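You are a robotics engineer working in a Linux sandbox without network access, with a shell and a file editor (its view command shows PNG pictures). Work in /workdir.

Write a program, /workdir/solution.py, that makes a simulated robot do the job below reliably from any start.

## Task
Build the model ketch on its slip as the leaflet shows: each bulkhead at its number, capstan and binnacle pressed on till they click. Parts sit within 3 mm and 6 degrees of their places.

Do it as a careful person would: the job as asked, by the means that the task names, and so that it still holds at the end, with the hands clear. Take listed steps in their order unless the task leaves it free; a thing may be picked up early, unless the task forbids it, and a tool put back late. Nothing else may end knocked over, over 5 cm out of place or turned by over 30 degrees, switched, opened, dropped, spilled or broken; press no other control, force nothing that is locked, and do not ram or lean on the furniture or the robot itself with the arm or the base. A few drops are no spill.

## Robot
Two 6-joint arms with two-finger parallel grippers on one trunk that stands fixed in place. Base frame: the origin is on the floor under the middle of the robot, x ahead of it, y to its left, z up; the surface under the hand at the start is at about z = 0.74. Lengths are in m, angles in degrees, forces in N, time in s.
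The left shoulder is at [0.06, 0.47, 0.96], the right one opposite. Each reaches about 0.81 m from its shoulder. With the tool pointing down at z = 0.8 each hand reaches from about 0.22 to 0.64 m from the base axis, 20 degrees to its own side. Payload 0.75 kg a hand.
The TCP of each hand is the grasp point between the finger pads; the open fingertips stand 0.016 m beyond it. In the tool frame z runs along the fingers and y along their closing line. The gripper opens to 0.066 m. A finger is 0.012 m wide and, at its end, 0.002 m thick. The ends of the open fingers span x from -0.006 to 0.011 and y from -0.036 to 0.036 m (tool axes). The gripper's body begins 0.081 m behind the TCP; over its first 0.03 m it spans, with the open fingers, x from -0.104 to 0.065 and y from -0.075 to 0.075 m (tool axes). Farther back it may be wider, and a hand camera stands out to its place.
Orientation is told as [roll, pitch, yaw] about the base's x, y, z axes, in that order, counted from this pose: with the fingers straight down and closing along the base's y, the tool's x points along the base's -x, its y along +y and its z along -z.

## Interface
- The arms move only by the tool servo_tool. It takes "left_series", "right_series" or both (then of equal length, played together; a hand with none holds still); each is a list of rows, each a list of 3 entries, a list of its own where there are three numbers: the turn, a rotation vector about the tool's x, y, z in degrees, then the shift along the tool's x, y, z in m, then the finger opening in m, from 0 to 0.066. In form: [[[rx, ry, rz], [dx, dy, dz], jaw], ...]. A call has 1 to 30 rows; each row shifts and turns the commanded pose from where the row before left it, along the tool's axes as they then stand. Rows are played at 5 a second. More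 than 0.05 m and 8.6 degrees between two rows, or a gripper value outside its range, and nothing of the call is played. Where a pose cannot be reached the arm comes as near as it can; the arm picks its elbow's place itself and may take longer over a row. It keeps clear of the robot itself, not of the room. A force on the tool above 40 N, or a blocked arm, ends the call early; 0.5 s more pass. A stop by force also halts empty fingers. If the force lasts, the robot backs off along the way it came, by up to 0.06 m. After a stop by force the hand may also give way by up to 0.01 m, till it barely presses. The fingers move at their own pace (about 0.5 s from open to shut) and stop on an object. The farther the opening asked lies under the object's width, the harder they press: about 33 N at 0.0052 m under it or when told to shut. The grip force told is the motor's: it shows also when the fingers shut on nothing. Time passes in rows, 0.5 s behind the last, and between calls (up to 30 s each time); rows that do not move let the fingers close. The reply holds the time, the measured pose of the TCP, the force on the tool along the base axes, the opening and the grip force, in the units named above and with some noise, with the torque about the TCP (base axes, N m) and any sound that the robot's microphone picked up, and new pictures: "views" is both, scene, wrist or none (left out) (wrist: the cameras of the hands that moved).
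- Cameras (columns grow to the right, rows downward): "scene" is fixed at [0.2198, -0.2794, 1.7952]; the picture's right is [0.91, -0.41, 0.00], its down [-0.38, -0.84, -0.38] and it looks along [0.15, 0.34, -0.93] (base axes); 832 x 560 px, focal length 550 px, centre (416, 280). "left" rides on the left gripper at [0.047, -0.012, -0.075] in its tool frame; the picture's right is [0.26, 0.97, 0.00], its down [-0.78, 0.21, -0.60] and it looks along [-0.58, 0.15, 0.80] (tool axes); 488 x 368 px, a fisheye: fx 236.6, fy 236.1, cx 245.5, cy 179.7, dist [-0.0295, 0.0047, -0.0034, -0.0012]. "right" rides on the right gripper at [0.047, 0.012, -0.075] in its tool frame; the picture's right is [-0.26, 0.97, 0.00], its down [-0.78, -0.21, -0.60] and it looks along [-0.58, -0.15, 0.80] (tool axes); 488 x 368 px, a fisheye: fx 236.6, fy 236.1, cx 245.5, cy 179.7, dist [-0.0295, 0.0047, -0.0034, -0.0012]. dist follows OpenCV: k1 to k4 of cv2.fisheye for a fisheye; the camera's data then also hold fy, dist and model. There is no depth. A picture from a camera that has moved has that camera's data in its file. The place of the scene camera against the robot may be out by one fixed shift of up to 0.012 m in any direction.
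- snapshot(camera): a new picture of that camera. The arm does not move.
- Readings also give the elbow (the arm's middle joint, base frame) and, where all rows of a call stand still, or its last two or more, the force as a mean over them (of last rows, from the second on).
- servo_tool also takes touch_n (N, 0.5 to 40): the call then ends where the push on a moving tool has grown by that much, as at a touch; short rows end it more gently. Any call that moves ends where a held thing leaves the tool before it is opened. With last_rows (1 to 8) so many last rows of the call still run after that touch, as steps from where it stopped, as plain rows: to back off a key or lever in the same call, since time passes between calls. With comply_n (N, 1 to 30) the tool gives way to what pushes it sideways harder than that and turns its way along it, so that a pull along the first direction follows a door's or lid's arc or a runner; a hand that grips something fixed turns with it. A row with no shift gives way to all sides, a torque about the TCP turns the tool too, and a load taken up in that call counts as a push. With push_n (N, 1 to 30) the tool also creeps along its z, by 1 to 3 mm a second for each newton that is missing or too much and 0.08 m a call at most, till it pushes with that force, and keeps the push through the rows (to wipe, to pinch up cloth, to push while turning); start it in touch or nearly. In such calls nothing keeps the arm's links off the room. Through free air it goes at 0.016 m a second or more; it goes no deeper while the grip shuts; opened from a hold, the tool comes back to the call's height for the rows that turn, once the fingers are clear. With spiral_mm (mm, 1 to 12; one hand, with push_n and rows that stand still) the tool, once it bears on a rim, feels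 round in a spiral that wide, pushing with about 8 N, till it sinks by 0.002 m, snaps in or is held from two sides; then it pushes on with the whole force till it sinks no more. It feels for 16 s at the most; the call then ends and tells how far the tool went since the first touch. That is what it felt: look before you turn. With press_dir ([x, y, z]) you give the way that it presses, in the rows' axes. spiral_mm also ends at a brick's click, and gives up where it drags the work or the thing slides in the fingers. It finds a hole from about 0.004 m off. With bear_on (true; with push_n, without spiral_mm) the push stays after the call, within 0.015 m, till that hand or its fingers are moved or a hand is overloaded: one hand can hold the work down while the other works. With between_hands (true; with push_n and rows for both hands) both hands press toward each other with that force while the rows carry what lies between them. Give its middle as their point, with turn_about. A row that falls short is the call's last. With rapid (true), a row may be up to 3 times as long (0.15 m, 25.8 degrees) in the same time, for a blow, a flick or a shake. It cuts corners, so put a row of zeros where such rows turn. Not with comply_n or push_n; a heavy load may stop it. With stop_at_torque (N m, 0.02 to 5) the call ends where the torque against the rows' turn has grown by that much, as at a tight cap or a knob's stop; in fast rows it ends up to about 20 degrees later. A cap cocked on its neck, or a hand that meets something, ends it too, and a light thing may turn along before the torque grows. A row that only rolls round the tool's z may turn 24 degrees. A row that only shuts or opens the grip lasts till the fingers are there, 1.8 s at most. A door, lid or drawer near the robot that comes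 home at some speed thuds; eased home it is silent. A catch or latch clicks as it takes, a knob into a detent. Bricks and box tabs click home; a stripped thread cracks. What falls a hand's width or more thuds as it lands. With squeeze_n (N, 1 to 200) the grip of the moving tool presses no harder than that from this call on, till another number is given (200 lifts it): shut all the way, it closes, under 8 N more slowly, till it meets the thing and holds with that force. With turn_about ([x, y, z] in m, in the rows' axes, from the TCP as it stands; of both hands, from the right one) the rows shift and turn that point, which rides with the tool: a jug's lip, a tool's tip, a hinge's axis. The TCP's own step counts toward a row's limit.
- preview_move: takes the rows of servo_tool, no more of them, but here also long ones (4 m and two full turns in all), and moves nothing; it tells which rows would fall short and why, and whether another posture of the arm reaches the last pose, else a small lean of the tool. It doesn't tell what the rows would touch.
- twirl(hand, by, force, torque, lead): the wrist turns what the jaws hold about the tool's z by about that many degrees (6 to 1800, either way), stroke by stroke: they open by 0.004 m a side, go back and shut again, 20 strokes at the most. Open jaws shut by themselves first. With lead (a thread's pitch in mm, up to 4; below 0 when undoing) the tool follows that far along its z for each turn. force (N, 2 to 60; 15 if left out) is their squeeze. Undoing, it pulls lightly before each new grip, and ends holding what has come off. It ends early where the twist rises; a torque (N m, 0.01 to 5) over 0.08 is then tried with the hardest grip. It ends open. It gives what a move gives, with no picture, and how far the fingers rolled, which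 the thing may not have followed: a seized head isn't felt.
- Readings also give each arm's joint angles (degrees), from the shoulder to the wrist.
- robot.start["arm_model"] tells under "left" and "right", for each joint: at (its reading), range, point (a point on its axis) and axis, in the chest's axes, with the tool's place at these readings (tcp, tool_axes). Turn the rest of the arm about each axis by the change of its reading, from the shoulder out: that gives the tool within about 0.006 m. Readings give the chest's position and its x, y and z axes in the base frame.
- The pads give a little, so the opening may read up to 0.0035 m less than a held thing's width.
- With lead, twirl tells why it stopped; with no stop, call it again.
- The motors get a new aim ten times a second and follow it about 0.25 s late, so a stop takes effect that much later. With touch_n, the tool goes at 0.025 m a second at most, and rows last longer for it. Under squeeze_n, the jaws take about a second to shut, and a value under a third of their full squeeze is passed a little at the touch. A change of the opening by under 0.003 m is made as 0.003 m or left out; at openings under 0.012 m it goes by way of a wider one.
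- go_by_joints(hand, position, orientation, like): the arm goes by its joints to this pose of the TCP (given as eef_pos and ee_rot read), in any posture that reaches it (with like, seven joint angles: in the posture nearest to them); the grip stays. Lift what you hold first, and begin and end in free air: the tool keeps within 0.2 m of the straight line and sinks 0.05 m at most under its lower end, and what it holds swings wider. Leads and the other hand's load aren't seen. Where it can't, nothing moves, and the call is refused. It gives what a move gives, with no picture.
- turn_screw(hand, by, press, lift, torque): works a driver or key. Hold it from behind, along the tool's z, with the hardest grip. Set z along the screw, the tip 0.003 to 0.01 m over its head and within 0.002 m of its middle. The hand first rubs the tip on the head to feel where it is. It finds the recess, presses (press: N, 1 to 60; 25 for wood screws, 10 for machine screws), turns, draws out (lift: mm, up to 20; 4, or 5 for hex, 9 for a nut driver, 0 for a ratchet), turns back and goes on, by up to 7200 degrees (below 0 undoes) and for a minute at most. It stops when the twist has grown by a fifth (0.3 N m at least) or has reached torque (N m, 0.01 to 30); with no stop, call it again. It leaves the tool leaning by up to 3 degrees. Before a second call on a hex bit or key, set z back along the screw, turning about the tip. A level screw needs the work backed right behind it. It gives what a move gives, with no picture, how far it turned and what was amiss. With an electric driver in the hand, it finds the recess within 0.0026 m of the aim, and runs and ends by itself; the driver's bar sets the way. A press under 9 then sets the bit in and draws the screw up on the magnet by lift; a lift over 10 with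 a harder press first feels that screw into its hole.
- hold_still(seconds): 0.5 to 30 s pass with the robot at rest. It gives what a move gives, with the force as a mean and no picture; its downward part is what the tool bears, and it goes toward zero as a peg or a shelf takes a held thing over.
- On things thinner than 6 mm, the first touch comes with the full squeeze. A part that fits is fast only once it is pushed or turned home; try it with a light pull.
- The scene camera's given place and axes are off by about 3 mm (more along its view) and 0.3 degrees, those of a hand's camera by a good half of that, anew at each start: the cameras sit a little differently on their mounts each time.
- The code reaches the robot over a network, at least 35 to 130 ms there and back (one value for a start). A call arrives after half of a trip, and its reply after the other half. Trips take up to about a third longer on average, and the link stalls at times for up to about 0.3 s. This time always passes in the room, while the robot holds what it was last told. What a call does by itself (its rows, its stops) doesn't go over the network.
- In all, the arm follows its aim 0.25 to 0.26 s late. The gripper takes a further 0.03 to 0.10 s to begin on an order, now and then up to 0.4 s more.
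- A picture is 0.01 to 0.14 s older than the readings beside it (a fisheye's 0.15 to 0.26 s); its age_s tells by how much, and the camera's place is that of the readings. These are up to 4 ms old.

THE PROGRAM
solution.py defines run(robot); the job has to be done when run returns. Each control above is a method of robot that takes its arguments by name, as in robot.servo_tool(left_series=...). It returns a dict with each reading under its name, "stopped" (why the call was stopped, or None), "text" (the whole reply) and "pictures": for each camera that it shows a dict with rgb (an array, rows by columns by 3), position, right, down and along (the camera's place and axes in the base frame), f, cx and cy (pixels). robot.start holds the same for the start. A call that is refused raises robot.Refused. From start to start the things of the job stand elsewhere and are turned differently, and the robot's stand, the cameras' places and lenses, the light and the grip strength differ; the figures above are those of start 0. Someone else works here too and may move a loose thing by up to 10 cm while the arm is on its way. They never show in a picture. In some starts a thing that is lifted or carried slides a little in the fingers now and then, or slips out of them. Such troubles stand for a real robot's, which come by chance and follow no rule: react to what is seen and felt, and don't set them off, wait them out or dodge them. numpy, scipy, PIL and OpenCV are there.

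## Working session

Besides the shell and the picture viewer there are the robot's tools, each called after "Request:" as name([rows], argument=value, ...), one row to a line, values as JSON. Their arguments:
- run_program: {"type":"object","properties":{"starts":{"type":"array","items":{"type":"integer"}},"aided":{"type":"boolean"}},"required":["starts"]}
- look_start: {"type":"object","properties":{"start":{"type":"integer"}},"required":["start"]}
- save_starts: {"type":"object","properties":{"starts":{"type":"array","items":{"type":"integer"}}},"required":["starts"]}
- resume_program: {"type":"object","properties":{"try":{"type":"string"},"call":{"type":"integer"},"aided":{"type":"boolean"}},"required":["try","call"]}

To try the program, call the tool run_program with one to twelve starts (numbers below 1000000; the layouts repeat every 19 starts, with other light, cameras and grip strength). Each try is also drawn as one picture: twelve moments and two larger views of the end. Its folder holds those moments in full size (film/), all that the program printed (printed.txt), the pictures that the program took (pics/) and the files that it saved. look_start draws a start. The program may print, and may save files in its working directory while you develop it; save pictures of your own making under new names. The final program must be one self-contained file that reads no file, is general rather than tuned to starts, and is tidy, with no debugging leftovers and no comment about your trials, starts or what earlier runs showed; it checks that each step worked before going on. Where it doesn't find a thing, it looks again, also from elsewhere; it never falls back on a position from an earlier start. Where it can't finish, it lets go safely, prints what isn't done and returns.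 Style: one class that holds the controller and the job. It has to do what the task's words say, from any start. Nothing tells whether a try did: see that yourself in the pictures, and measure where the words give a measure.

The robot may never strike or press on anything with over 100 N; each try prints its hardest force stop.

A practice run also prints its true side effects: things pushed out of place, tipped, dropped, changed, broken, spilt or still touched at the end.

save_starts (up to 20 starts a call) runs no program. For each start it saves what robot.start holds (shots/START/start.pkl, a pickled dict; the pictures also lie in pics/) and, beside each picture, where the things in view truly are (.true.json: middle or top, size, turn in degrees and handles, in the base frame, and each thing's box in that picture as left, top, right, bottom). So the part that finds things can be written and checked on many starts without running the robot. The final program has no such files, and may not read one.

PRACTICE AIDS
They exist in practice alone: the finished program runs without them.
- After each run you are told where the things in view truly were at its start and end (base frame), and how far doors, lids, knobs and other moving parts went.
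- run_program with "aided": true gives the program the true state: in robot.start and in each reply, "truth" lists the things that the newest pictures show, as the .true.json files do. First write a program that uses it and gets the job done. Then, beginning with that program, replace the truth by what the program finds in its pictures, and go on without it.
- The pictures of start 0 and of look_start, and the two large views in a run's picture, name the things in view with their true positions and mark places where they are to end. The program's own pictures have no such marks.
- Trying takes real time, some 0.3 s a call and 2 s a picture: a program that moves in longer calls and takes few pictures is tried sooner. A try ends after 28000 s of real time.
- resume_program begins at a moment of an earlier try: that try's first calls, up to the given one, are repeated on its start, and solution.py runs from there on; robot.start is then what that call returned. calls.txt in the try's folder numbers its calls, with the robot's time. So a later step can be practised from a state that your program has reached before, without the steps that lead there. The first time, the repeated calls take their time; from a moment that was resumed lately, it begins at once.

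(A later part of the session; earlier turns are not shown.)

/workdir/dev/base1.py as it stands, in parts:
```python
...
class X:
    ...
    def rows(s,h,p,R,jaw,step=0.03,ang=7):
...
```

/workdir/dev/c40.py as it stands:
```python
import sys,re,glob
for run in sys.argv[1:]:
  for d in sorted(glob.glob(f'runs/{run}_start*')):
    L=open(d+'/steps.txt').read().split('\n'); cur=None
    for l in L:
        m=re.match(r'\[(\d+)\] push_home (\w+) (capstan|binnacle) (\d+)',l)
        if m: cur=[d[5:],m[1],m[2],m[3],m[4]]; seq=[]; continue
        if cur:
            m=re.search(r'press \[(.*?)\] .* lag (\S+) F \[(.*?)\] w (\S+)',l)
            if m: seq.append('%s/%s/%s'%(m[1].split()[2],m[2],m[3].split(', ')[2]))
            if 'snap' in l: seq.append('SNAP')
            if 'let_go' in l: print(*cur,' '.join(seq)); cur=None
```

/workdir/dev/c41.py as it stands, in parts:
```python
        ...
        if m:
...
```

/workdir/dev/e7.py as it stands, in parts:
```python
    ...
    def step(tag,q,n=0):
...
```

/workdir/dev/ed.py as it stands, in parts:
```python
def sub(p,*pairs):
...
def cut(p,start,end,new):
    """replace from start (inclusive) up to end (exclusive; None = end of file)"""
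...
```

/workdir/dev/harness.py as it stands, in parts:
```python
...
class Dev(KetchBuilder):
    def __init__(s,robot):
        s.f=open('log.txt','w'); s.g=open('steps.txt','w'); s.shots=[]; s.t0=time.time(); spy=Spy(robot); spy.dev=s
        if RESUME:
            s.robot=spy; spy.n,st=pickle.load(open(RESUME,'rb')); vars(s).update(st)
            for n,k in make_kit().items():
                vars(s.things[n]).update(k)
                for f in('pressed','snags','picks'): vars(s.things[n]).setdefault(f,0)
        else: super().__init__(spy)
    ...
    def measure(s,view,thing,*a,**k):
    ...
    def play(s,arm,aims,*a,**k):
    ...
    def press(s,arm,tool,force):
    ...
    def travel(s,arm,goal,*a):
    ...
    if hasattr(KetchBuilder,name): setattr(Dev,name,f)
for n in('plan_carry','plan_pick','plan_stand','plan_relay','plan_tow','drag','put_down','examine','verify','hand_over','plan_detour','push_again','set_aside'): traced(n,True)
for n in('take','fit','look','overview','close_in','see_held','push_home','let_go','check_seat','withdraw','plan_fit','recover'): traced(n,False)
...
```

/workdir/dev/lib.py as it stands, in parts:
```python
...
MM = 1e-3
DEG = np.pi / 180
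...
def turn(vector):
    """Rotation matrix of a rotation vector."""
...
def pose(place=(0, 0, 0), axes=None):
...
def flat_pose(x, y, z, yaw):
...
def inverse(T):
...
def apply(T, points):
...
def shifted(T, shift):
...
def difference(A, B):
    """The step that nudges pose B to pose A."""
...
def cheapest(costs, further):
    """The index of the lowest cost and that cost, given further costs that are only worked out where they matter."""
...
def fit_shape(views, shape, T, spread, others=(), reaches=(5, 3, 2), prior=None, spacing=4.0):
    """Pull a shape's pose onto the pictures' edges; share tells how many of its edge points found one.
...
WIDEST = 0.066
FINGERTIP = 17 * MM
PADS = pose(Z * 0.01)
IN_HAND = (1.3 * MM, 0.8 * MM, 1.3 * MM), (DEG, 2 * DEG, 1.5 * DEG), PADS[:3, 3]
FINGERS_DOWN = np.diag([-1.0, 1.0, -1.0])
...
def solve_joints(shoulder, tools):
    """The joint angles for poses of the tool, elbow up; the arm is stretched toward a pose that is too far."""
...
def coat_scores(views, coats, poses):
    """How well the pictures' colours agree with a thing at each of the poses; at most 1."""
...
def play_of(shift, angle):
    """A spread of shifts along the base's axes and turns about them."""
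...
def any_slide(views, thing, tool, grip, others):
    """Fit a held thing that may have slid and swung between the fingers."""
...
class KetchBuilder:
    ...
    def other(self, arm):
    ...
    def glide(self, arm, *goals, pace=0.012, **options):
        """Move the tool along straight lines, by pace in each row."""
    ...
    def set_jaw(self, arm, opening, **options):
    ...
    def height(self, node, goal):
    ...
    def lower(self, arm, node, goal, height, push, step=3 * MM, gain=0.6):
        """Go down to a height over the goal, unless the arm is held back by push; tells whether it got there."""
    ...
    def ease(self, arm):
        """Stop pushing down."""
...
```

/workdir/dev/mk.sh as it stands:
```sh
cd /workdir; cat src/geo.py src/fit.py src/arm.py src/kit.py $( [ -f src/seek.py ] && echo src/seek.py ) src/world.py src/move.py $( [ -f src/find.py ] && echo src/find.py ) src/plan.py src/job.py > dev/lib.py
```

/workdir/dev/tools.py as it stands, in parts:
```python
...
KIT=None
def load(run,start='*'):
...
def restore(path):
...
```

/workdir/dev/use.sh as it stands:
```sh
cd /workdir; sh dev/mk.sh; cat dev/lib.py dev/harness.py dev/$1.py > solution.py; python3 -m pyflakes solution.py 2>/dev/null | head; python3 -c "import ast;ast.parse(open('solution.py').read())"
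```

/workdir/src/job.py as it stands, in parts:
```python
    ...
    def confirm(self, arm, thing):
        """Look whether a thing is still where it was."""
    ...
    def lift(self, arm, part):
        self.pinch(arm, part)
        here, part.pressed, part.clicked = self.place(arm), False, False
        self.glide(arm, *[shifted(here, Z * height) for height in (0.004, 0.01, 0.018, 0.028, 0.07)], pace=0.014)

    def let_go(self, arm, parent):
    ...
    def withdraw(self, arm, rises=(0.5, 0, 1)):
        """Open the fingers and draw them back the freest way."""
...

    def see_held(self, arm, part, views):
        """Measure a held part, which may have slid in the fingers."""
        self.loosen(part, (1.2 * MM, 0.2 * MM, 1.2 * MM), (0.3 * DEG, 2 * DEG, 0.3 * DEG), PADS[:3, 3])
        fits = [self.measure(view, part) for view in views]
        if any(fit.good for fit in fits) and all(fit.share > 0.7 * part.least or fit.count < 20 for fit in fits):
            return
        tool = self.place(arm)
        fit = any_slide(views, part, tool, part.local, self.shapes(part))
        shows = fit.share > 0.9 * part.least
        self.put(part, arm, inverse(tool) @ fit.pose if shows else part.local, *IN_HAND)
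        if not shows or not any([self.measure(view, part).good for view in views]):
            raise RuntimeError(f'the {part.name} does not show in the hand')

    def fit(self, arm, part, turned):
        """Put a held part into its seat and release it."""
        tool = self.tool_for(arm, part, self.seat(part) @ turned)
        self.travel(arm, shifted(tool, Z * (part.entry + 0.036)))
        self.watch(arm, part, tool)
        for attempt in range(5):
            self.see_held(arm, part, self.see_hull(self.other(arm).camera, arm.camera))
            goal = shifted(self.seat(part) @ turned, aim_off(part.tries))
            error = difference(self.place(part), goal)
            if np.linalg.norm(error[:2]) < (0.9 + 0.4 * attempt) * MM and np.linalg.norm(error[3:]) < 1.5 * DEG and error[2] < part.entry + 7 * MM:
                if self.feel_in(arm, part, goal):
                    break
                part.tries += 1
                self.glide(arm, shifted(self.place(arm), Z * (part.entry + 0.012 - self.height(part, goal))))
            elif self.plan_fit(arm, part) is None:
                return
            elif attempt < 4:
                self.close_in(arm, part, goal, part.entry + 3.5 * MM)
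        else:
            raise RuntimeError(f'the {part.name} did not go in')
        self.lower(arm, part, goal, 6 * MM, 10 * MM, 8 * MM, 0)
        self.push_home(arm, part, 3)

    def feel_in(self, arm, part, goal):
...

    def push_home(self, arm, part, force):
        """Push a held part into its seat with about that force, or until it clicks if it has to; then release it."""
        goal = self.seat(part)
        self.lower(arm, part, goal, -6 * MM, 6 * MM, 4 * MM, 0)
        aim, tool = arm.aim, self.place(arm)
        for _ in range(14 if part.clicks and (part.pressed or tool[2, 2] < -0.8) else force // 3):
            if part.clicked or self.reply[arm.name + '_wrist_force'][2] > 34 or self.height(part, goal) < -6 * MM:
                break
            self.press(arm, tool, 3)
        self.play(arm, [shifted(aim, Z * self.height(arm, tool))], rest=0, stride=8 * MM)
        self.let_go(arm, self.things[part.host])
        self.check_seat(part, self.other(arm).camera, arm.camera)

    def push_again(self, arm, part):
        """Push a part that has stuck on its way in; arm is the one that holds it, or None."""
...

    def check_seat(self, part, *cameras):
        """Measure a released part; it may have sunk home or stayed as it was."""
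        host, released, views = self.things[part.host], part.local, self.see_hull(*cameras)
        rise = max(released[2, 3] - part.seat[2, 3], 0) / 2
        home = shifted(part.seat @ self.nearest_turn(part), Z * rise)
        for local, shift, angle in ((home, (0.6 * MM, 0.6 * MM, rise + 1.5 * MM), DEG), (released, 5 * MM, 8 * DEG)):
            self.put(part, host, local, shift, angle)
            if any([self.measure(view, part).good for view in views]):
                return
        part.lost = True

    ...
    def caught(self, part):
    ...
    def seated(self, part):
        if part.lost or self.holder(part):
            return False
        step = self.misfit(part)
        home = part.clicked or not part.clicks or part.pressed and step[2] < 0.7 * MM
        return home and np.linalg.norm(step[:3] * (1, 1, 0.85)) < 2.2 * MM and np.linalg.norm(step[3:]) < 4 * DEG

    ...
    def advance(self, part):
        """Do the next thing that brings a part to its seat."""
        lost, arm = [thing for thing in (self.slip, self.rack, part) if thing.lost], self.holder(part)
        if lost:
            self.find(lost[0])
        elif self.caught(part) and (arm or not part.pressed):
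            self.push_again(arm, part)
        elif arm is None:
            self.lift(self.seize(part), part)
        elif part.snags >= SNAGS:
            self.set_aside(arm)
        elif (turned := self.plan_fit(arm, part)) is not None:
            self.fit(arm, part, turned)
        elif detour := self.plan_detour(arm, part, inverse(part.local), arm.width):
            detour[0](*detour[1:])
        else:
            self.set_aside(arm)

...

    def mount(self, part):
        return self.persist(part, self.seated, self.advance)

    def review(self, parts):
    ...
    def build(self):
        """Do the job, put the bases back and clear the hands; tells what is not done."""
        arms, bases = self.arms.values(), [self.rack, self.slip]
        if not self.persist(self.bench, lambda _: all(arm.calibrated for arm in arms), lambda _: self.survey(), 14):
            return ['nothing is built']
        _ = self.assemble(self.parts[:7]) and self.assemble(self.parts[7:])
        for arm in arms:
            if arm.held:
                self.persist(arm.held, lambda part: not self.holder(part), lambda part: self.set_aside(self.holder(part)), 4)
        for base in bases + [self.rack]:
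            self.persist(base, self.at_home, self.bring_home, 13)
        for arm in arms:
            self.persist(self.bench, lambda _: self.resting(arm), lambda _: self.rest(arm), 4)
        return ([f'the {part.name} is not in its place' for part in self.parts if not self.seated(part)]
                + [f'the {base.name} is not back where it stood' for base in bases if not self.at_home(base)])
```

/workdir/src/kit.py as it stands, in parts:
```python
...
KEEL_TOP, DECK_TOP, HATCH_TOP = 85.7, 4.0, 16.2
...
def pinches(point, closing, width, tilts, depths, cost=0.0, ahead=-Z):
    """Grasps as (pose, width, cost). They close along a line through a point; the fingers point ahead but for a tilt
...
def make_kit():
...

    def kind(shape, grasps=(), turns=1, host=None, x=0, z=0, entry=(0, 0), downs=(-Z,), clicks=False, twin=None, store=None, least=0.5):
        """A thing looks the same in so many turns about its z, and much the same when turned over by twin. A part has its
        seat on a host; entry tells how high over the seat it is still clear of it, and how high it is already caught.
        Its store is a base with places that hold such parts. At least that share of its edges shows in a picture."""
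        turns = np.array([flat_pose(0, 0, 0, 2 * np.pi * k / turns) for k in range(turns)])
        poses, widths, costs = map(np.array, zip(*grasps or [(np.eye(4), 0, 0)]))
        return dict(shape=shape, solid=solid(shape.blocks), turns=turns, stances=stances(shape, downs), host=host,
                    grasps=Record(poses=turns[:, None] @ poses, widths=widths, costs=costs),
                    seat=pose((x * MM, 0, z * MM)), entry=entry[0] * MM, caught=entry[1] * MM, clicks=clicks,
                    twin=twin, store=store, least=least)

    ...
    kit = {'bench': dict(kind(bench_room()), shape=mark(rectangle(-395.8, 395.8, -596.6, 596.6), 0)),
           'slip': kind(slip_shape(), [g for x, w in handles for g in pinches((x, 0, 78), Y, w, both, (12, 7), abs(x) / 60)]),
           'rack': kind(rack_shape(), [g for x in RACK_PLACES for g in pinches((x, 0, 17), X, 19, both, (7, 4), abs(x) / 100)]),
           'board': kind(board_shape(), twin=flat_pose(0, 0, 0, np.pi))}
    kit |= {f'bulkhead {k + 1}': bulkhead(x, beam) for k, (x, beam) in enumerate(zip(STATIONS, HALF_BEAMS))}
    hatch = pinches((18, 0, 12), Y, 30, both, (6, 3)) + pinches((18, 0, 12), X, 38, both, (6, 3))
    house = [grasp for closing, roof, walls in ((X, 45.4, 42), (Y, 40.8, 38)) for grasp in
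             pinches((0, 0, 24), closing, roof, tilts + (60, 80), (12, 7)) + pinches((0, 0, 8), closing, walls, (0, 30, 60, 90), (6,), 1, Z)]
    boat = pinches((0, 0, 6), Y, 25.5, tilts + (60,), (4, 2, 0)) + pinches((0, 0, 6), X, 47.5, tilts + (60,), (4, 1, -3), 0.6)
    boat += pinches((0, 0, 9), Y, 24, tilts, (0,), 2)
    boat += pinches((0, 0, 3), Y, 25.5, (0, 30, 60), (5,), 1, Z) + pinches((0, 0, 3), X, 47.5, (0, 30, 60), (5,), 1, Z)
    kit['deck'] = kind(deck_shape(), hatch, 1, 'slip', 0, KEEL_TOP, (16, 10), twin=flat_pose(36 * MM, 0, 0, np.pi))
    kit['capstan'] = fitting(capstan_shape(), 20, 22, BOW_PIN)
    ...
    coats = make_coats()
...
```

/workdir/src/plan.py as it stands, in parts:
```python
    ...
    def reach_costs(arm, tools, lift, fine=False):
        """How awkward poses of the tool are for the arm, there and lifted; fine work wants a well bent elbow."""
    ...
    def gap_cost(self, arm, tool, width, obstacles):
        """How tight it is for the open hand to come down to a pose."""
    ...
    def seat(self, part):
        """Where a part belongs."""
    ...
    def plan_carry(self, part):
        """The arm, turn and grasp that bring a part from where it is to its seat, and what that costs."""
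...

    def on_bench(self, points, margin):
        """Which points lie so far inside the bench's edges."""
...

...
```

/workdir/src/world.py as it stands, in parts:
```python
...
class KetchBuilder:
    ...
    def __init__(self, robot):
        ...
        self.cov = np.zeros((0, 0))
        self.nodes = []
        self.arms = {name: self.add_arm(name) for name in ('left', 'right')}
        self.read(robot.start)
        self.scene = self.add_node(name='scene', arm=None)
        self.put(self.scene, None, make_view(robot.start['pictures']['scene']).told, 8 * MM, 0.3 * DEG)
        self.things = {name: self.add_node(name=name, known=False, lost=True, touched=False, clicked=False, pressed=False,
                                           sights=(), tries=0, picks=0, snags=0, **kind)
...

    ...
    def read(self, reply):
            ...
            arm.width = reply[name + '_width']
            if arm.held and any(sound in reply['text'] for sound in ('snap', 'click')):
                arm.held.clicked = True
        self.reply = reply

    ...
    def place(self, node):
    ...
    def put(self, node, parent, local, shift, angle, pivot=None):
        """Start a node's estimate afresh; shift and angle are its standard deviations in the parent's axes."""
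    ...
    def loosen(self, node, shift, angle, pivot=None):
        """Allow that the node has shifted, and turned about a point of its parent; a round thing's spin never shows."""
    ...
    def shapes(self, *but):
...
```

```bash
cd /workdir/dev && cat > c42.py <<'E'
from tools import *
import tools
run=int(sys.argv[1]); rows=[]
for st in sys.argv[2:]:
    V=load(run,st); KIT=tools.KIT
    for a,b in zip(V,V[1:]):
        if not hasattr(b,'hands') or not hasattr(a,'hands') or b.n!=a.n+1 or b.cam=='scene': continue
        name=b.hands[b.cam][2]
        if not name or name not in a.fits or name not in b.fits: continue
        th=Record(name=name,**KIT[name]); tool=b.hands[b.cam][1]; T=b.fits[name][0]
        others=[(KIT[n]['shape'],P) for n,P in b.poses.items() if n not in(name,'bench')]
        t=time.process_time()
        old=fit_shape([a,b],th.shape,T,play_of(1*MM,1*DEG),others,(3,2),spacing=2.5); s0=coat_scores([a,b],th.coats,old.pose[None])[0]
        f=any_slide([a,b],th,tool,inverse(tool)@T,others); d=difference(f.pose,T); 
        ang=np.arccos(min(1,f.pose[:3,2]@T[:3,2]))/DEG
        rows.append((st,b.n,name,a.fits[name][1],a.fits[name][2],b.fits[name][1],b.fits[name][2],old.merit,s0,f.merit,f.score,np.linalg.norm(d[:3])/MM,ang,time.process_time()-t))
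pickle.dump(rows,open('/tmp/c42_%d_%s.pkl'%(run,sys.argv[2]),'wb'))
E
(OMP_NUM_THREADS=1 python3 c42.py 31 8 0 1 3 & OMP_NUM_THREADS=1 python3 c42.py 31 4 5 6 7; wait); cat > c43.py <<'E'
import pickle,glob,numpy as np
R=sum((pickle.load(open(f,'rb')) for f in glob.glob('/tmp/c42_*.pkl')),[])
print(len(R))
for n in sorted({r[2][:8] for r in R}):
    x=np.array([r[3:] for r in R if r[2][:8]==n]); print(n,len(x),'share',np.percentile(x[:,0],[0,10,50]).round(2),np.percentile(x[:,2],[0,10,50]).round(2),'merit',np.percentile(x[:,4],[0,10,50]).round(2),'score',np.percentile(x[:,5],[0,10,50]).round(2),'t %.1f'%x[:,-1].mean())
for r in R:
    if r[11]>1.5 or r[12]>3.5: print(*['%.2f'%x if isinstance(x,float) else x for x in r])
E
python3 c43.py
```

```text
273
binnacle 26 share [0.31 0.42 0.59] [0.36 0.46 0.59] merit [0.35 0.38 0.56] score [0.14 0.17 0.37] t 0.9
bulkhead 133 share [0.45 0.63 0.73] [0.5  0.6  0.69] merit [0.58 0.62 0.69] score [0.34 0.37 0.47] t 1.2
cabin 20 share [0.49 0.54 0.68] [0.48 0.64 0.79] merit [0.47 0.57 0.69] score [0.44 0.45 0.47] t 1.1
capstan 19 share [0.   0.62 0.73] [0.59 0.63 0.8 ] merit [0.57 0.59 0.69] score [0.33 0.39 0.46] t 0.8
deck 22 share [0.55 0.64 0.79] [0.58 0.61 0.71] merit [0.59 0.64 0.69] score [0.27 0.29 0.34] t 2.0
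dinghy 16 share [0.51 0.72 0.85] [0.75 0.76 0.78] merit [0.69 0.72 0.75] score [0.03 0.28 0.43] t 0.7
short ma 21 share [0.66 0.73 0.78] [0.44 0.56 0.65] merit [0.5  0.58 0.68] score [0.25 0.25 0.29] t 1.1
tall mas 16 share [0.75 0.78 0.87] [0.62 0.64 0.67] merit [0.6  0.62 0.67] score [0.23 0.26 0.3 ] t 1.1
4 132 bulkhead 2 0.60 168 0.63 153 0.60 0.55 0.61 0.49 1.73 0.25 1.35
4 515 capstan 0.68 19 0.80 58 0.65 0.53 0.67 0.53 1.61 4.05 0.66
4 600 binnacle 0.74 32 0.62 95 0.55 0.44 0.59 0.44 1.57 0.95 0.99
4 729 short mast 0.66 46 0.65 132 0.60 0.25 0.64 0.27 1.59 0.54 1.24
5 85 bulkhead 1 0.74 170 0.66 97 0.67 0.43 0.70 0.47 3.89 4.65 1.30
5 676 binnacle 0.62 21 0.56 100 0.50 0.43 0.56 0.44 1.96 1.56 0.92
6 565 binnacle 0.55 55 0.87 33 0.59 0.45 0.64 0.45 2.53 6.75 0.97
8 130 bulkhead 2 0.59 160 0.74 162 0.67 0.53 0.68 0.61 2.68 0.70 1.50
8 635 binnacle 0.74 19 0.59 56 0.57 0.29 0.62 0.28 2.58 6.19 0.96
8 645 binnacle 0.70 18 0.44 54 0.47 0.34 0.50 0.35 1.56 3.71 0.98
8 656 binnacle 0.48 15 0.38 48 0.37 0.17 0.59 0.36 7.50 17.64 1.00
8 667 binnacle 0.37 18 0.36 52 0.35 0.18 0.55 0.37 7.65 16.91 1.02
8 676 binnacle 0.41 14 0.55 42 0.40 0.16 0.62 0.38 10.90 23.61 1.03
8 680 binnacle 0.31 21 0.54 46 0.40 0.19 0.65 0.39 10.97 23.38 0.99
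8 690 binnacle 0.44 18 0.47 48 0.35 0.14 0.63 0.38 10.81 23.64 0.95
8 759 binnacle 0.62 29 0.61 93 0.55 0.37 0.58 0.33 2.94 0.59 0.97
8 898 short mast 0.81 91 0.48 113 0.59 0.32 0.62 0.33 3.70 1.79 1.21
0 729 short mast 0.79 89 0.56 109 0.62 0.29 0.66 0.29 2.54 1.11 1.22
1 680 cabin 0.78 89 0.57 61 0.52 0.48 0.59 0.46 2.32 6.93 1.09
1 687 cabin 0.58 81 0.48 62 0.47 0.47 0.63 0.45 1.70 4.91 1.09
1 750 dinghy 0.85 23 0.77 112 0.72 0.39 0.73 0.37 1.68 3.71 0.63
1 759 dinghy 0.51 17 0.79 111 0.73 0.47 0.74 0.52 2.06 3.89 0.63
1 899 binnacle 0.59 39 0.53 88 0.48 0.49 0.48 0.55 2.29 3.93 0.94
3 549 capstan 0.87 19 0.93 52 0.72 0.58 0.73 0.56 1.69 4.19 0.62
3 559 capstan 0.90 18 0.95 51 0.77 0.49 0.76 0.47 2.16 5.48 0.63
3 610 binnacle 0.59 17 0.73 37 0.56 0.33 0.64 0.44 2.96 3.37 0.62
```

```bash
cd /workdir && cat src/arm.py; sed -n 1,40p src/geo.py; grep -n "def cheapest" -A16 src/*.py; cat dev/ed.py
```

```text
# ---------------------------------------------------------------- arms
# Six joints, counted as on the right arm. Lengths of the hand's parts are in mm, h running back from the TCP.

JOINT_AXES = (Z, Y, Y, Z, Y, Z)
LINKS = np.array([(0, 0, 0), (0.05955, 0, 0.3), (0, 0, 0.3), (0, 0, 0), (0, 0, 0), (0, 0, 0.1997)])
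JOINT_LOW, JOINT_HIGH = np.array([(-120, -50, 27, -150, 14, -168), (120, 68, 150, 150, 120, 168)]) * DEG
STIFFNESS = np.array([43, 265, 227, 10.4, 37, 10.4])
REST = np.array([0, -32, 120, 0, 85, 0]) * DEG
UPRIGHT = np.array([0, -14, 105, 0, 85, 0]) * DEG
WIDEST = 0.066
FINGERTIP = 17 * MM
PADS = pose(Z * 0.01)
IN_HAND = (1.3 * MM, 0.8 * MM, 1.3 * MM), (DEG, 2 * DEG, 1.5 * DEG), PADS[:3, 3]
FINGERS_DOWN = np.diag([-1.0, 1.0, -1.0])


def arm_frames(shoulder, q):
    """A point on each joint's axis, the axes, and the poses of the upper arm, the forearm and the tool."""
    place, axes, links = shoulder, np.eye(3), []
    for angle, axis, link in zip(q, JOINT_AXES, LINKS):
        axes = axes @ turn(axis * angle)
        links.append(pose(place, axes))
        place = place + axes @ link
    return Record(points=np.array([T[:3, 3] for T in links]), upper=links[1], forearm=links[3], tool=pose(place, axes),
                  axes=np.array([T[:3, :3] @ axis for T, axis in zip(links, JOINT_AXES)]))


def solve_joints(shoulder, tools):
    """The joint angles for poses of the tool, elbow up; the arm is stretched toward a pose that is too far."""
    x, y, z = np.moveaxis(tools[..., :3, 3] - tools[..., :3, :3] @ LINKS[5] - shoulder, -1, 0)
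    upper, fore, crook = np.linalg.norm(LINKS[1]), LINKS[2, 2], np.arctan2(LINKS[1, 0], LINKS[1, 2])
    span = np.clip(np.sqrt(x * x + y * y + z * z), 0.05, upper + fore - 1e-6)
    waist = np.arctan2(y, x)
    lean = np.arctan2(np.hypot(x, y), z) - crook - np.arccos((upper ** 2 + span ** 2 - fore ** 2) / (2 * upper * span))
    elbow = crook + np.arccos((span ** 2 - upper ** 2 - fore ** 2) / (2 * upper * fore))
    a, b, c = np.moveaxis(tools[..., :3, :3], (-2, -1), (0, 1))
    a, b = np.cos(waist) * a + np.sin(waist) * b, np.cos(waist) * b - np.sin(waist) * a
    a, c = np.cos(lean + elbow) * a - np.sin(lean + elbow) * c, np.cos(lean + elbow) * c + np.sin(lean + elbow) * a
    return np.stack([waist, lean, elbow, np.arctan2(b[2], a[2]), np.arccos(np.clip(c[2], -1, 1)),
                     np.arctan2(c[1], -c[0])], -1)


def joint_room(q):
    """How far the joints are from the ends of their working range."""
    return np.minimum(q - JOINT_LOW, JOINT_HIGH - q).min(-1)


def sweep(shoulder, q0, q1):
    """Roughly how far the hand's parts travel between two postures."""
    step = np.abs(q1 - q0)
    tools = [arm_frames(shoulder, q).tool[:3, 3] for q in (q0, (q0 + q1) / 2, q1)]
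    return np.linalg.norm(np.diff(tools, axis=0), axis=1).sum() + 0.15 * np.linalg.norm(step)


def joint_leads(q):
    """How far the motors' aim has to lie beyond the joints for them to move down and up their range."""
    heavy = np.sin(max(q[1], 0))
    return (np.array([-0.12, -1.7 - 1.7 * heavy, -0.7, -0.15, -0.15, -0.15]) * DEG,
            np.array([0.15, -0.05 - 0.4 * heavy, -0.05, 0.15, 0.15, 0.15]) * DEG)


def read_pose(place, angles):
    return pose(place, Rotation.from_euler('xyz', angles, degrees=True).as_matrix() @ FINGERS_DOWN)


def hand_blocks(opening):
    """Convex blocks that cover the fingers and the gripper's body, in the tool's frame."""
    def hull(*sections):
        return np.array([(x, y, -h) for h, xs, ys in sections for x in xs for y in ys], float)

    finger = [hull((-17.5, (-4, 7), (0, 2.5)), (0, (-10, 10), (0, 9.5)), (30, (-24, 15), (3, 25)), (46, (-29, 17), (5, 30))),
              hull((31, (10, 17), (4, 30)), (39, (10, 27), (4, 30)), (50, (10, 27), (4, 30)), (57, (10, 22), (4, 30))),
              hull((46, (-29, 22), (5, 31)), (76, (-21, 21), (5, 31)))]
    fingers = [(points + Y * opening / 2 / MM) * (1, side, 1) for points in finger for side in (-1, 1)]
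    body = [hull((near, xs, (-half, half)), (far, xs, (-half, half))) for near, far, xs, half in (
        (71, 100, (-37, 25), 75), (68, 100, (25, 66), 36), (100, 135, (-37, 25), 37), (83, 130, (-104, -35), 25),
        (135, 230, (-35, 35), 35))]
    return fingers + body


JOINT_OFFSETS = np.array([1.2, 1.0, 1.0, 3.0, 2.0, 3.0]) * DEG
JOINT_WOBBLE = np.array([0.06, 0.08, 0.1, 0.2, 0.2, 0.2]) * DEG
MODEL_ERROR = np.r_[np.full(3, 0.12 * MM), np.full(3, 0.08 * DEG)]


@lru_cache(maxsize=64)
def hand_screen(opening, own):
    """What a hand hides from its own camera, or from another."""
    blocks = hand_blocks(opening)[:7] if own else hand_blocks(opening)
    margin = 1.5 if own else 3.0
    corners = margin * np.array([(x, y, z) for x in (-1, 1) for y in (-1, 1) for z in (-1, 1)])
    return join(*[screen((points[:, None] + corners).reshape(-1, 3)) for points in blocks])


def hand_solids():
    blocks = [block(points) for points in hand_blocks(0)]
    return solid(blocks[0:6:2]), solid(blocks[1:6:2]), solid(blocks[6:], 8 * MM), solid(FOREARM.blocks, 12 * MM)


FOREARM = box(-36, 36, -36, 36, -330, 30)
HAND = hand_solids()
UPPER_ARM = solid(box(-22, 85, -50, 50, 170, 325).blocks, 20 * MM)
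STAND = solid(join(box(-230, 185, -610, 610, 700, 850), *[box(-60, 165, y - 105, y + 105, 850, 890) for y in (-470, 470)]).blocks, 12 * MM)
UNSEEN = solid(join(box(150, 1000, -800, 800, 700, 950), box(-300, 1000, 635, 700, 700, 1500)).blocks, 0.05)


def hand_bodies(tool, opening):
    """The fingers and the gripper's body as (solid, pose)."""
    side = tool[:3, 1] * opening / 2
    return [(HAND[0], shifted(tool, -side)), (HAND[1], shifted(tool, side)), (HAND[2], tool)]
from contextlib import suppress
from functools import lru_cache, partial
from itertools import product
from types import SimpleNamespace as Record

import cv2
import numpy as np
from scipy.spatial import ConvexHull
from scipy.spatial.transform import Rotation

MM = 1e-3
DEG = np.pi / 180
X, Y, Z = np.eye(3)


# ---------------------------------------------------------------- poses

def unit(v):
    v = np.asarray(v, float)
    return v / np.maximum(np.linalg.norm(v, axis=-1, keepdims=True), 1e-12)


def turn(vector):
    """Rotation matrix of a rotation vector."""
    return cv2.Rodrigues(np.asarray(vector, float).reshape(3, 1))[0]


def turn_of(matrix):
    """Rotation vector of a rotation matrix or pose."""
    return Rotation.from_matrix(matrix[:3, :3]).as_rotvec()


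def pose(place=(0, 0, 0), axes=None):
    out = np.eye(4)
    out[:3, 3] = place
    if axes is not None:
        out[:3, :3] = axes
    return out


src/geo.py:75:def cheapest(costs, further):
src/geo.py-76-    """The index of the lowest cost and that cost, given further costs that are only worked out where they matter."""
src/geo.py-77-    found, best = None, np.inf
src/geo.py-78-    for flat in np.argsort(costs, axis=None):
src/geo.py-79-        index = np.unravel_index(flat, costs.shape)
src/geo.py-80-        if costs[index] >= best:
src/geo.py-81-            break
src/geo.py-82-        total = costs[index] + further(*index)
src/geo.py-83-        if total < best:
src/geo.py-84-            found, best = index, total
src/geo.py-85-    return found, best
src/geo.py-86-
src/geo.py-87-
src/geo.py-88-# ---------------------------------------------------------------- shapes
src/geo.py-89-# A shape is a list of edges (two ends, the normals of the two faces, sharp or not) to be matched with pictures,
src/geo.py-90-# and a list of convex blocks that hide what lies behind them. Sizes are given in mm.
src/geo.py-91-
def sub(p,*pairs):
    p='/workdir/src/'+p if '/' not in p else p
    s=open(p).read()
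    for a,b in zip(pairs[::2],pairs[1::2]):
        assert s.count(a)==1,(p,a,s.count(a)); s=s.replace(a,b)
    open(p,'w').write(s)
def cut(p,start,end,new):
    """replace from start (inclusive) up to end (exclusive; None = end of file)"""
    p='/workdir/src/'+p if '/' not in p else p
    s=open(p).read(); assert s.count(start)==1,(p,start,s.count(start)); i=s.index(start); j=len(s) if end is None else s.index(end,i+1)
    open(p,'w').write(s[:i]+new+s[j:])
```

```bash
cd /workdir && mkdir -p bak/ctx9 && cp src/*.py dev/harness.py bak/ctx9/ && cd dev && cat > p1.py <<'E'
from ed import *
sub('kit.py',
"""    def kind(shape, grasps=(), turns=1, host=None, x=0, z=0, entry=(0, 0), downs=(-Z,), clicks=False, twin=None, store=None, least=0.5):
""","""    def kind(shape, grasps=(), turns=1, host=None, x=0, z=0, entry=(0, 0), downs=(-Z,), clicks=False, twin=None, store=None,
             least=0.5, top=None):
""",
"""        Its store is a base with places that hold such parts. At least that share of its edges shows in a picture.\"\"\"
""","""        Its store is a base with places that hold such parts. At least that share of its edges shows in a picture. Its top
        is the point on which it can be pressed.\"\"\"
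""",
"twin=twin, store=store, least=least)","twin=twin, store=store, least=least, top=Z * shape.a[:, 2].max() if top is None else np.array(top) * MM)",
"twin=flat_pose(36 * MM, 0, 0, np.pi))","twin=flat_pose(36 * MM, 0, 0, np.pi),\n                       top=(18, 0, HATCH_TOP))",
"""    boat = pinches((0, 0, 6), Y, 25.5, tilts + (60,), (4, 2, 0)) + pinches((0, 0, 6), X, 47.5, tilts + (60,), (4, 1, -3), 0.6)
    boat += pinches((0, 0, 9), Y, 24, tilts, (0,), 2)
""","""    boat = [grasp for depths, cost in (((3.5, 2), 0), ((0,), 1.3), ((-3,), 3)) for closing, width, more in ((Y, 25, 0), (X, 47.5, 0.6))
            for grasp in pinches((0, 0, 6), closing, width, tilts + (60,), depths, cost + more)]
""")
sub('world.py',
"""        self.nodes = []
""","""        self.nodes = []
        self.task = None
""",
"clicked=False, pressed=False,","clicked=False, pressed=0,",
"""            if arm.held and any(sound in reply['text'] for sound in ('snap', 'click')):
                arm.held.clicked = True
""","""        if self.task and any(sound in reply['text'] for sound in ('snap', 'click')):
            self.task.clicked = True
""")
sub('plan.py',
"""    def on_bench(self, points, margin):""",
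'''    def plan_press(self, part):
        """The arm, and the pose of its tool in a part's frame, with which the shut fingers' tips bear on the part's top."""
        arms, obstacles, tilts = list(self.arms.values()), self.obstacles(part), np.arange(-60, 61, 15) * DEG
        tips = np.array([[pose(part.top, turn(Z * yaw) @ FINGERS_DOWN @ turn(Y * tilt))
                          @ pose(-Z * FINGERTIP - X * (1.5 - 3.5 * np.sign(tilt)) * MM) for tilt in tilts]
                         for yaw in np.arange(0, 180, 20) * DEG])
        tips = np.r_[tips, flat_pose(*2 * part.top[:2], 0, np.pi) @ tips]
        tools = self.place(part) @ tips
        index, _ = cheapest(np.array([self.reach_costs(arm, tools, 0.05, True) for arm in arms]) + 2 * np.abs(tilts),
                            lambda a, *k: self.gap_cost(arms[a], tools[k], 0, obstacles))
        if index is None:
            raise LookupError(f'no way to press the {part.name}')
        return arms[index[0]], tips[index[1:]]

    def on_bench(self, points, margin):''')
sub('plan.py',"""for yaw in np.arange(0, 180, 20) * DEG])
        tips = np.r_[tips, flat_pose(*2 * part.top[:2], 0, np.pi) @ tips]
""","""for yaw in np.arange(0, 360, 20) * DEG])
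""")
cut('job.py','    def see_held(','    def fit(self',
'''    def see_held(self, arm, part, views):
        """Measure a held part, which may have slid or swung in the fingers."""
        self.loosen(part, (1.2 * MM, 0.2 * MM, 1.2 * MM), (0.3 * DEG, 2 * DEG, 0.3 * DEG), PADS[:3, 3])
        fits, others = [self.measure(view, part) for view in views], self.shapes(part)
        tracked = any(fit.good for fit in fits) and all(fit.share > 0.7 * part.least or fit.count < 20 for fit in fits)
        tool = self.place(arm)
        kept = fit_shape(views, part.shape, self.place(part), play_of(MM, DEG), others, (3, 2), spacing=2.5)
        slid = any_slide(views, part, tool, part.local, others)
        if tracked and slid.merit < kept.merit + 0.12:
            return
        shows = slid.share > 0.9 * part.least
        self.put(part, arm, inverse(tool) @ slid.pose if shows else part.local, *IN_HAND)
        if not shows or not any([self.measure(view, part).good for view in views]):
            raise RuntimeError(f'the {part.name} does not show in the hand')

''')
sub('job.py',"""        self.lower(arm, part, goal, 6 * MM, 10 * MM, 8 * MM, 0)
        self.push_home(arm, part, 3)
""","""        self.lower(arm, part, goal, 6 * MM, 10 * MM, 8 * MM, 0)
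        self.push_home(arm, part)
""","self.place(arm), False, False","self.place(arm), 0, False",
"""        home = part.clicked or not part.clicks or part.pressed and step[2] < 0.7 * MM
""","""        home = part.clicked or not part.clicks or part.pressed > 1
""",
"""        elif self.caught(part) and (arm or not part.pressed):
            self.push_again(arm, part)
""","""        elif self.caught(part) and arm:
            self.push_home(arm, part)
        elif self.caught(part) and part.pressed <= part.clicks:
            self.press_on(part)
""",
"""    def mount(self, part):
""","""    def mount(self, part):
        self.task = part
""",
"""                + [f'the {base.name} is not back""","""                + [f'the {part.name} was not heard to click' for part in self.parts if part.clicks and not part.clicked]
                + [f'the {base.name} is not back""")
cut('job.py','    def push_home(','    def check_seat(',
'''    def bear_down(self, arm, part, force):
        """Push straight down on a part, harder and harder up to about that force or until it clicks; then stop pushing."""
        aim, tool = arm.aim, self.place(arm)
        for _ in range(force // 3):
            if part.clicked or self.reply[arm.name + '_wrist_force'][2] > 34 or self.height(arm, tool) < -6 * MM:
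                break
            self.press(arm, tool, 3)
        self.play(arm, [shifted(aim, Z * self.height(arm, tool))], rest=0, stride=8 * MM)

    def push_home(self, arm, part):
        """Push a held part lightly into its seat and release it."""
        self.lower(arm, part, self.seat(part), -6 * MM, 6 * MM, 4 * MM, 0)
        self.bear_down(arm, part, 3)
        self.let_go(arm, self.things[part.host])
        self.check_seat(part, self.other(arm).camera, arm.camera)

    def press_on(self, part):
        """Press a part that stands in its seat with the tips of the shut fingers, which cannot slide along it as a grip does."""
        arm, tip = self.plan_press(part)
        self.travel(arm, shifted(self.place(part) @ tip, Z * 0.05), WIDEST)
        self.confirm(arm, part)
        arm.jaw, goal = 0.0, self.place(part) @ tip
        self.glide(arm, shifted(goal, Z * 0.04), shifted(goal, Z * 0.016), pace=0.008)
        self.lower(arm, arm, goal, 3 * MM, 7 * MM, 4 * MM, 0.7)
        if not self.lower(arm, arm, goal, -0.008 - part.caught, 7 * MM, 4 * MM, 0):
            self.bear_down(arm, part, 45 if part.clicks else 12)
            part.pressed += 1
        self.ease(arm)
        self.withdraw(arm)
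        self.set_jaw(arm, WIDEST)
        self.check_seat(part, arm.camera)

''')
sub('/workdir/dev/harness.py',"'push_again',","'press_on','plan_press',","s.robot=spy; spy.n,st","s.task=None; s.robot=spy; spy.n,st")
E
PYTHONPATH=. python3 p1.py && cd .. && sh dev/use.sh m5 && cd dev && cat > c44.py <<'E'
from tools import *
for st in (0,1,3,4,5,6,7,8):
    K=restore(f'/workdir/runs/031_start{st}/cp_cabin.pkl')
    out=[]
    for n in('capstan','binnacle'):
        p=K.things[n]; t=time.process_time(); a,tip=K.plan_press(p); T=K.place(p)@tip
        ends=[apply(tip,(x*MM,0,FINGERTIP))-p.top for x in(-3,6)]
        out.append((a.name,round(np.arccos(-T[2,2])/DEG),(np.array(ends)/MM).round(1).tolist(),(solve_joints(a.shoulder,T)/DEG).round()[[1,2,4]].tolist()))
    K=restore(f'/workdir/runs/031_start{st}/cp_dinghy.pkl'); p=K.things['dinghy']; pl,c=K.plan_carry(p)
    if pl: P=p.grasps.poses[0,pl[2]]; out.append(('dinghy',round(c,1),round(np.arccos(-P[2,2])/DEG),round(apply(P,(0,0,FINGERTIP))[2]/MM,1),p.grasps.widths[pl[2]]))
    print(st,out)
E
python3 c44.py 2>&1 | sed 's/np.float64//g'; cat lg.py | head -30; ls m*.py
```

```text
0 [('left', 0, [[-4.5, 0.0, 0.0], [4.5, -0.0, 0.0]], [40.0, 66.0, 75.0]), ('left', 0, [[2.3, 3.9, 0.0], [-2.3, -3.9, 0.0]], [9.0, 115.0, 56.0])]
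1 [('right', 0, [[4.5, 0.0, 0.0], [-4.5, 0.0, 0.0]], [32.0, 79.0, 69.0]), ('left', 0, [[0.8, -4.4, 0.0], [-0.8, 4.4, 0.0]], [20.0, 99.0, 62.0]), ('dinghy', (1.3), 12, (4.0), (0.025))]
3 [('right', 0, [[4.5, 0.0, 0.0], [-4.5, 0.0, 0.0]], [34.0, 76.0, 70.0]), ('left', 0, [[-0.8, 4.4, 0.0], [0.8, -4.4, 0.0]], [13.0, 110.0, 58.0]), ('dinghy', (1.4), 12, (4.0), (0.025))]
4 [('right', 0, [[0.8, -4.4, 0.0], [-0.8, 4.4, 0.0]], [36.0, 73.0, 71.0]), ('left', 0, [[-3.4, 2.9, 0.0], [3.4, -2.9, 0.0]], [15.0, 106.0, 59.0]), ('dinghy', (1.2), 25, (4.2), (0.025))]
5 [('left', 15, [[-5.9, -5.0, 2.1], [0.7, 0.6, -0.3]], [39.0, 68.0, 58.0]), ('left', 0, [[-4.2, 1.5, 0.0], [4.2, -1.5, 0.0]], [20.0, 98.0, 62.0]), ('dinghy', (2.8), 35, (6.0), (0.025))]
6 [('right', 1, [[4.5, 0.0, 0.0], [-4.5, 0.0, 0.0]], [32.0, 79.0, 69.0]), ('left', 0, [[4.2, 1.5, 0.0], [-4.2, -1.5, 0.0]], [19.0, 100.0, 61.0]), ('dinghy', (0.9), 25, (4.2), (0.025))]
7 [('right', 0, [[4.2, -1.5, 0.0], [-4.2, 1.5, 0.0]], [40.0, 66.0, 75.0]), ('left', 0, [[-0.8, -4.4, 0.0], [0.8, 4.4, 0.0]], [10.0, 114.0, 56.0]), ('dinghy', (2.2), 12, (4.0), (0.025))]
8 [('left', 0, [[3.4, -2.9, 0.0], [-3.4, 2.9, 0.0]], [38.0, 68.0, 73.0]), ('left', 0, [[2.3, 3.9, 0.0], [-2.3, -3.9, 0.0]], [9.0, 115.0, 56.0]), ('dinghy', (1.4), 25, (4.2), (0.025))]
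# compact log: python3 dev/lg.py run start...
import sys,re,glob
r=sys.argv[1]
for d in ([f'/workdir/runs/{r}_start{s}' for s in sys.argv[2:]] or sorted(glob.glob(f'/workdir/runs/{r}_start*'))):
    out=[]; on=False; last=0; L=open(d+'/log.txt').read().split('\n')
    on=not any('SURVEY' in l for l in L)
    for l in L:
        m=re.match(r'\[(\d+)\] (.*)',l)
        if not m:
            if re.match(r'\w+Error',l): out.append('!!'+l[:150])
            continue
        n,t=int(m.group(1)),re.sub(r' +',' ',m.group(2)).replace('bulkhead ','b').replace('[ ','[')
        if t.startswith('SURVEY'): on=True; out.append(f'S{n}'); last=n; continue
        if not on and not re.search('TROUBLE|REPLY|Trace',t): continue
        if re.match(r'== check|plan_|verify|feel True|found (bench|slip|rack|board)',t) or "['heard: snap']" in t: continue
        m=re.match(r'MOUNTED (.*?) \[(.*?)\] \[(.*?)\]',t)
        if m:
            import numpy as np
            e=np.linalg.norm(np.array(m.group(2).split(),float)); a=np.linalg.norm(np.array(m.group(3).split(),float))
            t='%s+%d'%(m.group(1).upper()[:5],n-last)+('(%.1fmm %.1fd)'%(e,a) if e>1.4 or a>2.8 else ''); last=n; out.append(t); continue
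        t=re.sub(r'RuntimeError|LookupError|REPLY servo_tool None|\(0\.\d+ -?0\.\d+ 0\.740 y|rec ','',t); t=re.sub(r'^(drag \w+|hand_over|put_down|push_again).*',r'\1',t); t=re.sub(r'^feel False \d+','FF',t)
        out.append(f'[{n}]'+t[:100])
    ded=[]
    for t in out:
        if ded and re.sub(r'^\[\d+\]','',t)==re.sub(r'^\[\d+\]','',ded[-1]): continue
        ded.append(t)
    print('==',d.split('_start')[1],' '.join(ded))
m1.py
m2.py
m3.py
m4.py
m5.py
m6.py
m7.py
m8.py
m9.py
mont.py
```

```bash
cd /workdir/dev && cat > p1.py <<'E'
from ed import *
sub('job.py',
'''until it clicks; then stop pushing."""''','''until it clicks; then stop pushing.
        Tells whether the hand was borne all along."""''',
"""        self.play(arm, [shifted(aim, Z * self.height(arm, tool))], rest=0, stride=8 * MM)

    def push_home""","""        sunk = self.height(arm, tool)
        self.play(arm, [shifted(aim, Z * sunk)], rest=0, stride=8 * MM)
        return sunk > -6 * MM

    def push_home""",
"""            self.bear_down(arm, part, 45 if part.clicks else 12)
            part.pressed += 1
""","""            part.pressed += int(self.bear_down(arm, part, 45 if part.clicks else 12))
""")
sub('lg.py','push_again','press_on')
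E
sed -i 's#^sub(.lg.py.#sub("/workdir/dev/lg.py"#' p1.py; PYTHONPATH=. python3 p1.py && cd .. && sh dev/use.sh m5 && cp solution.py bak/dev_032.py
```

```text
(no output)
```

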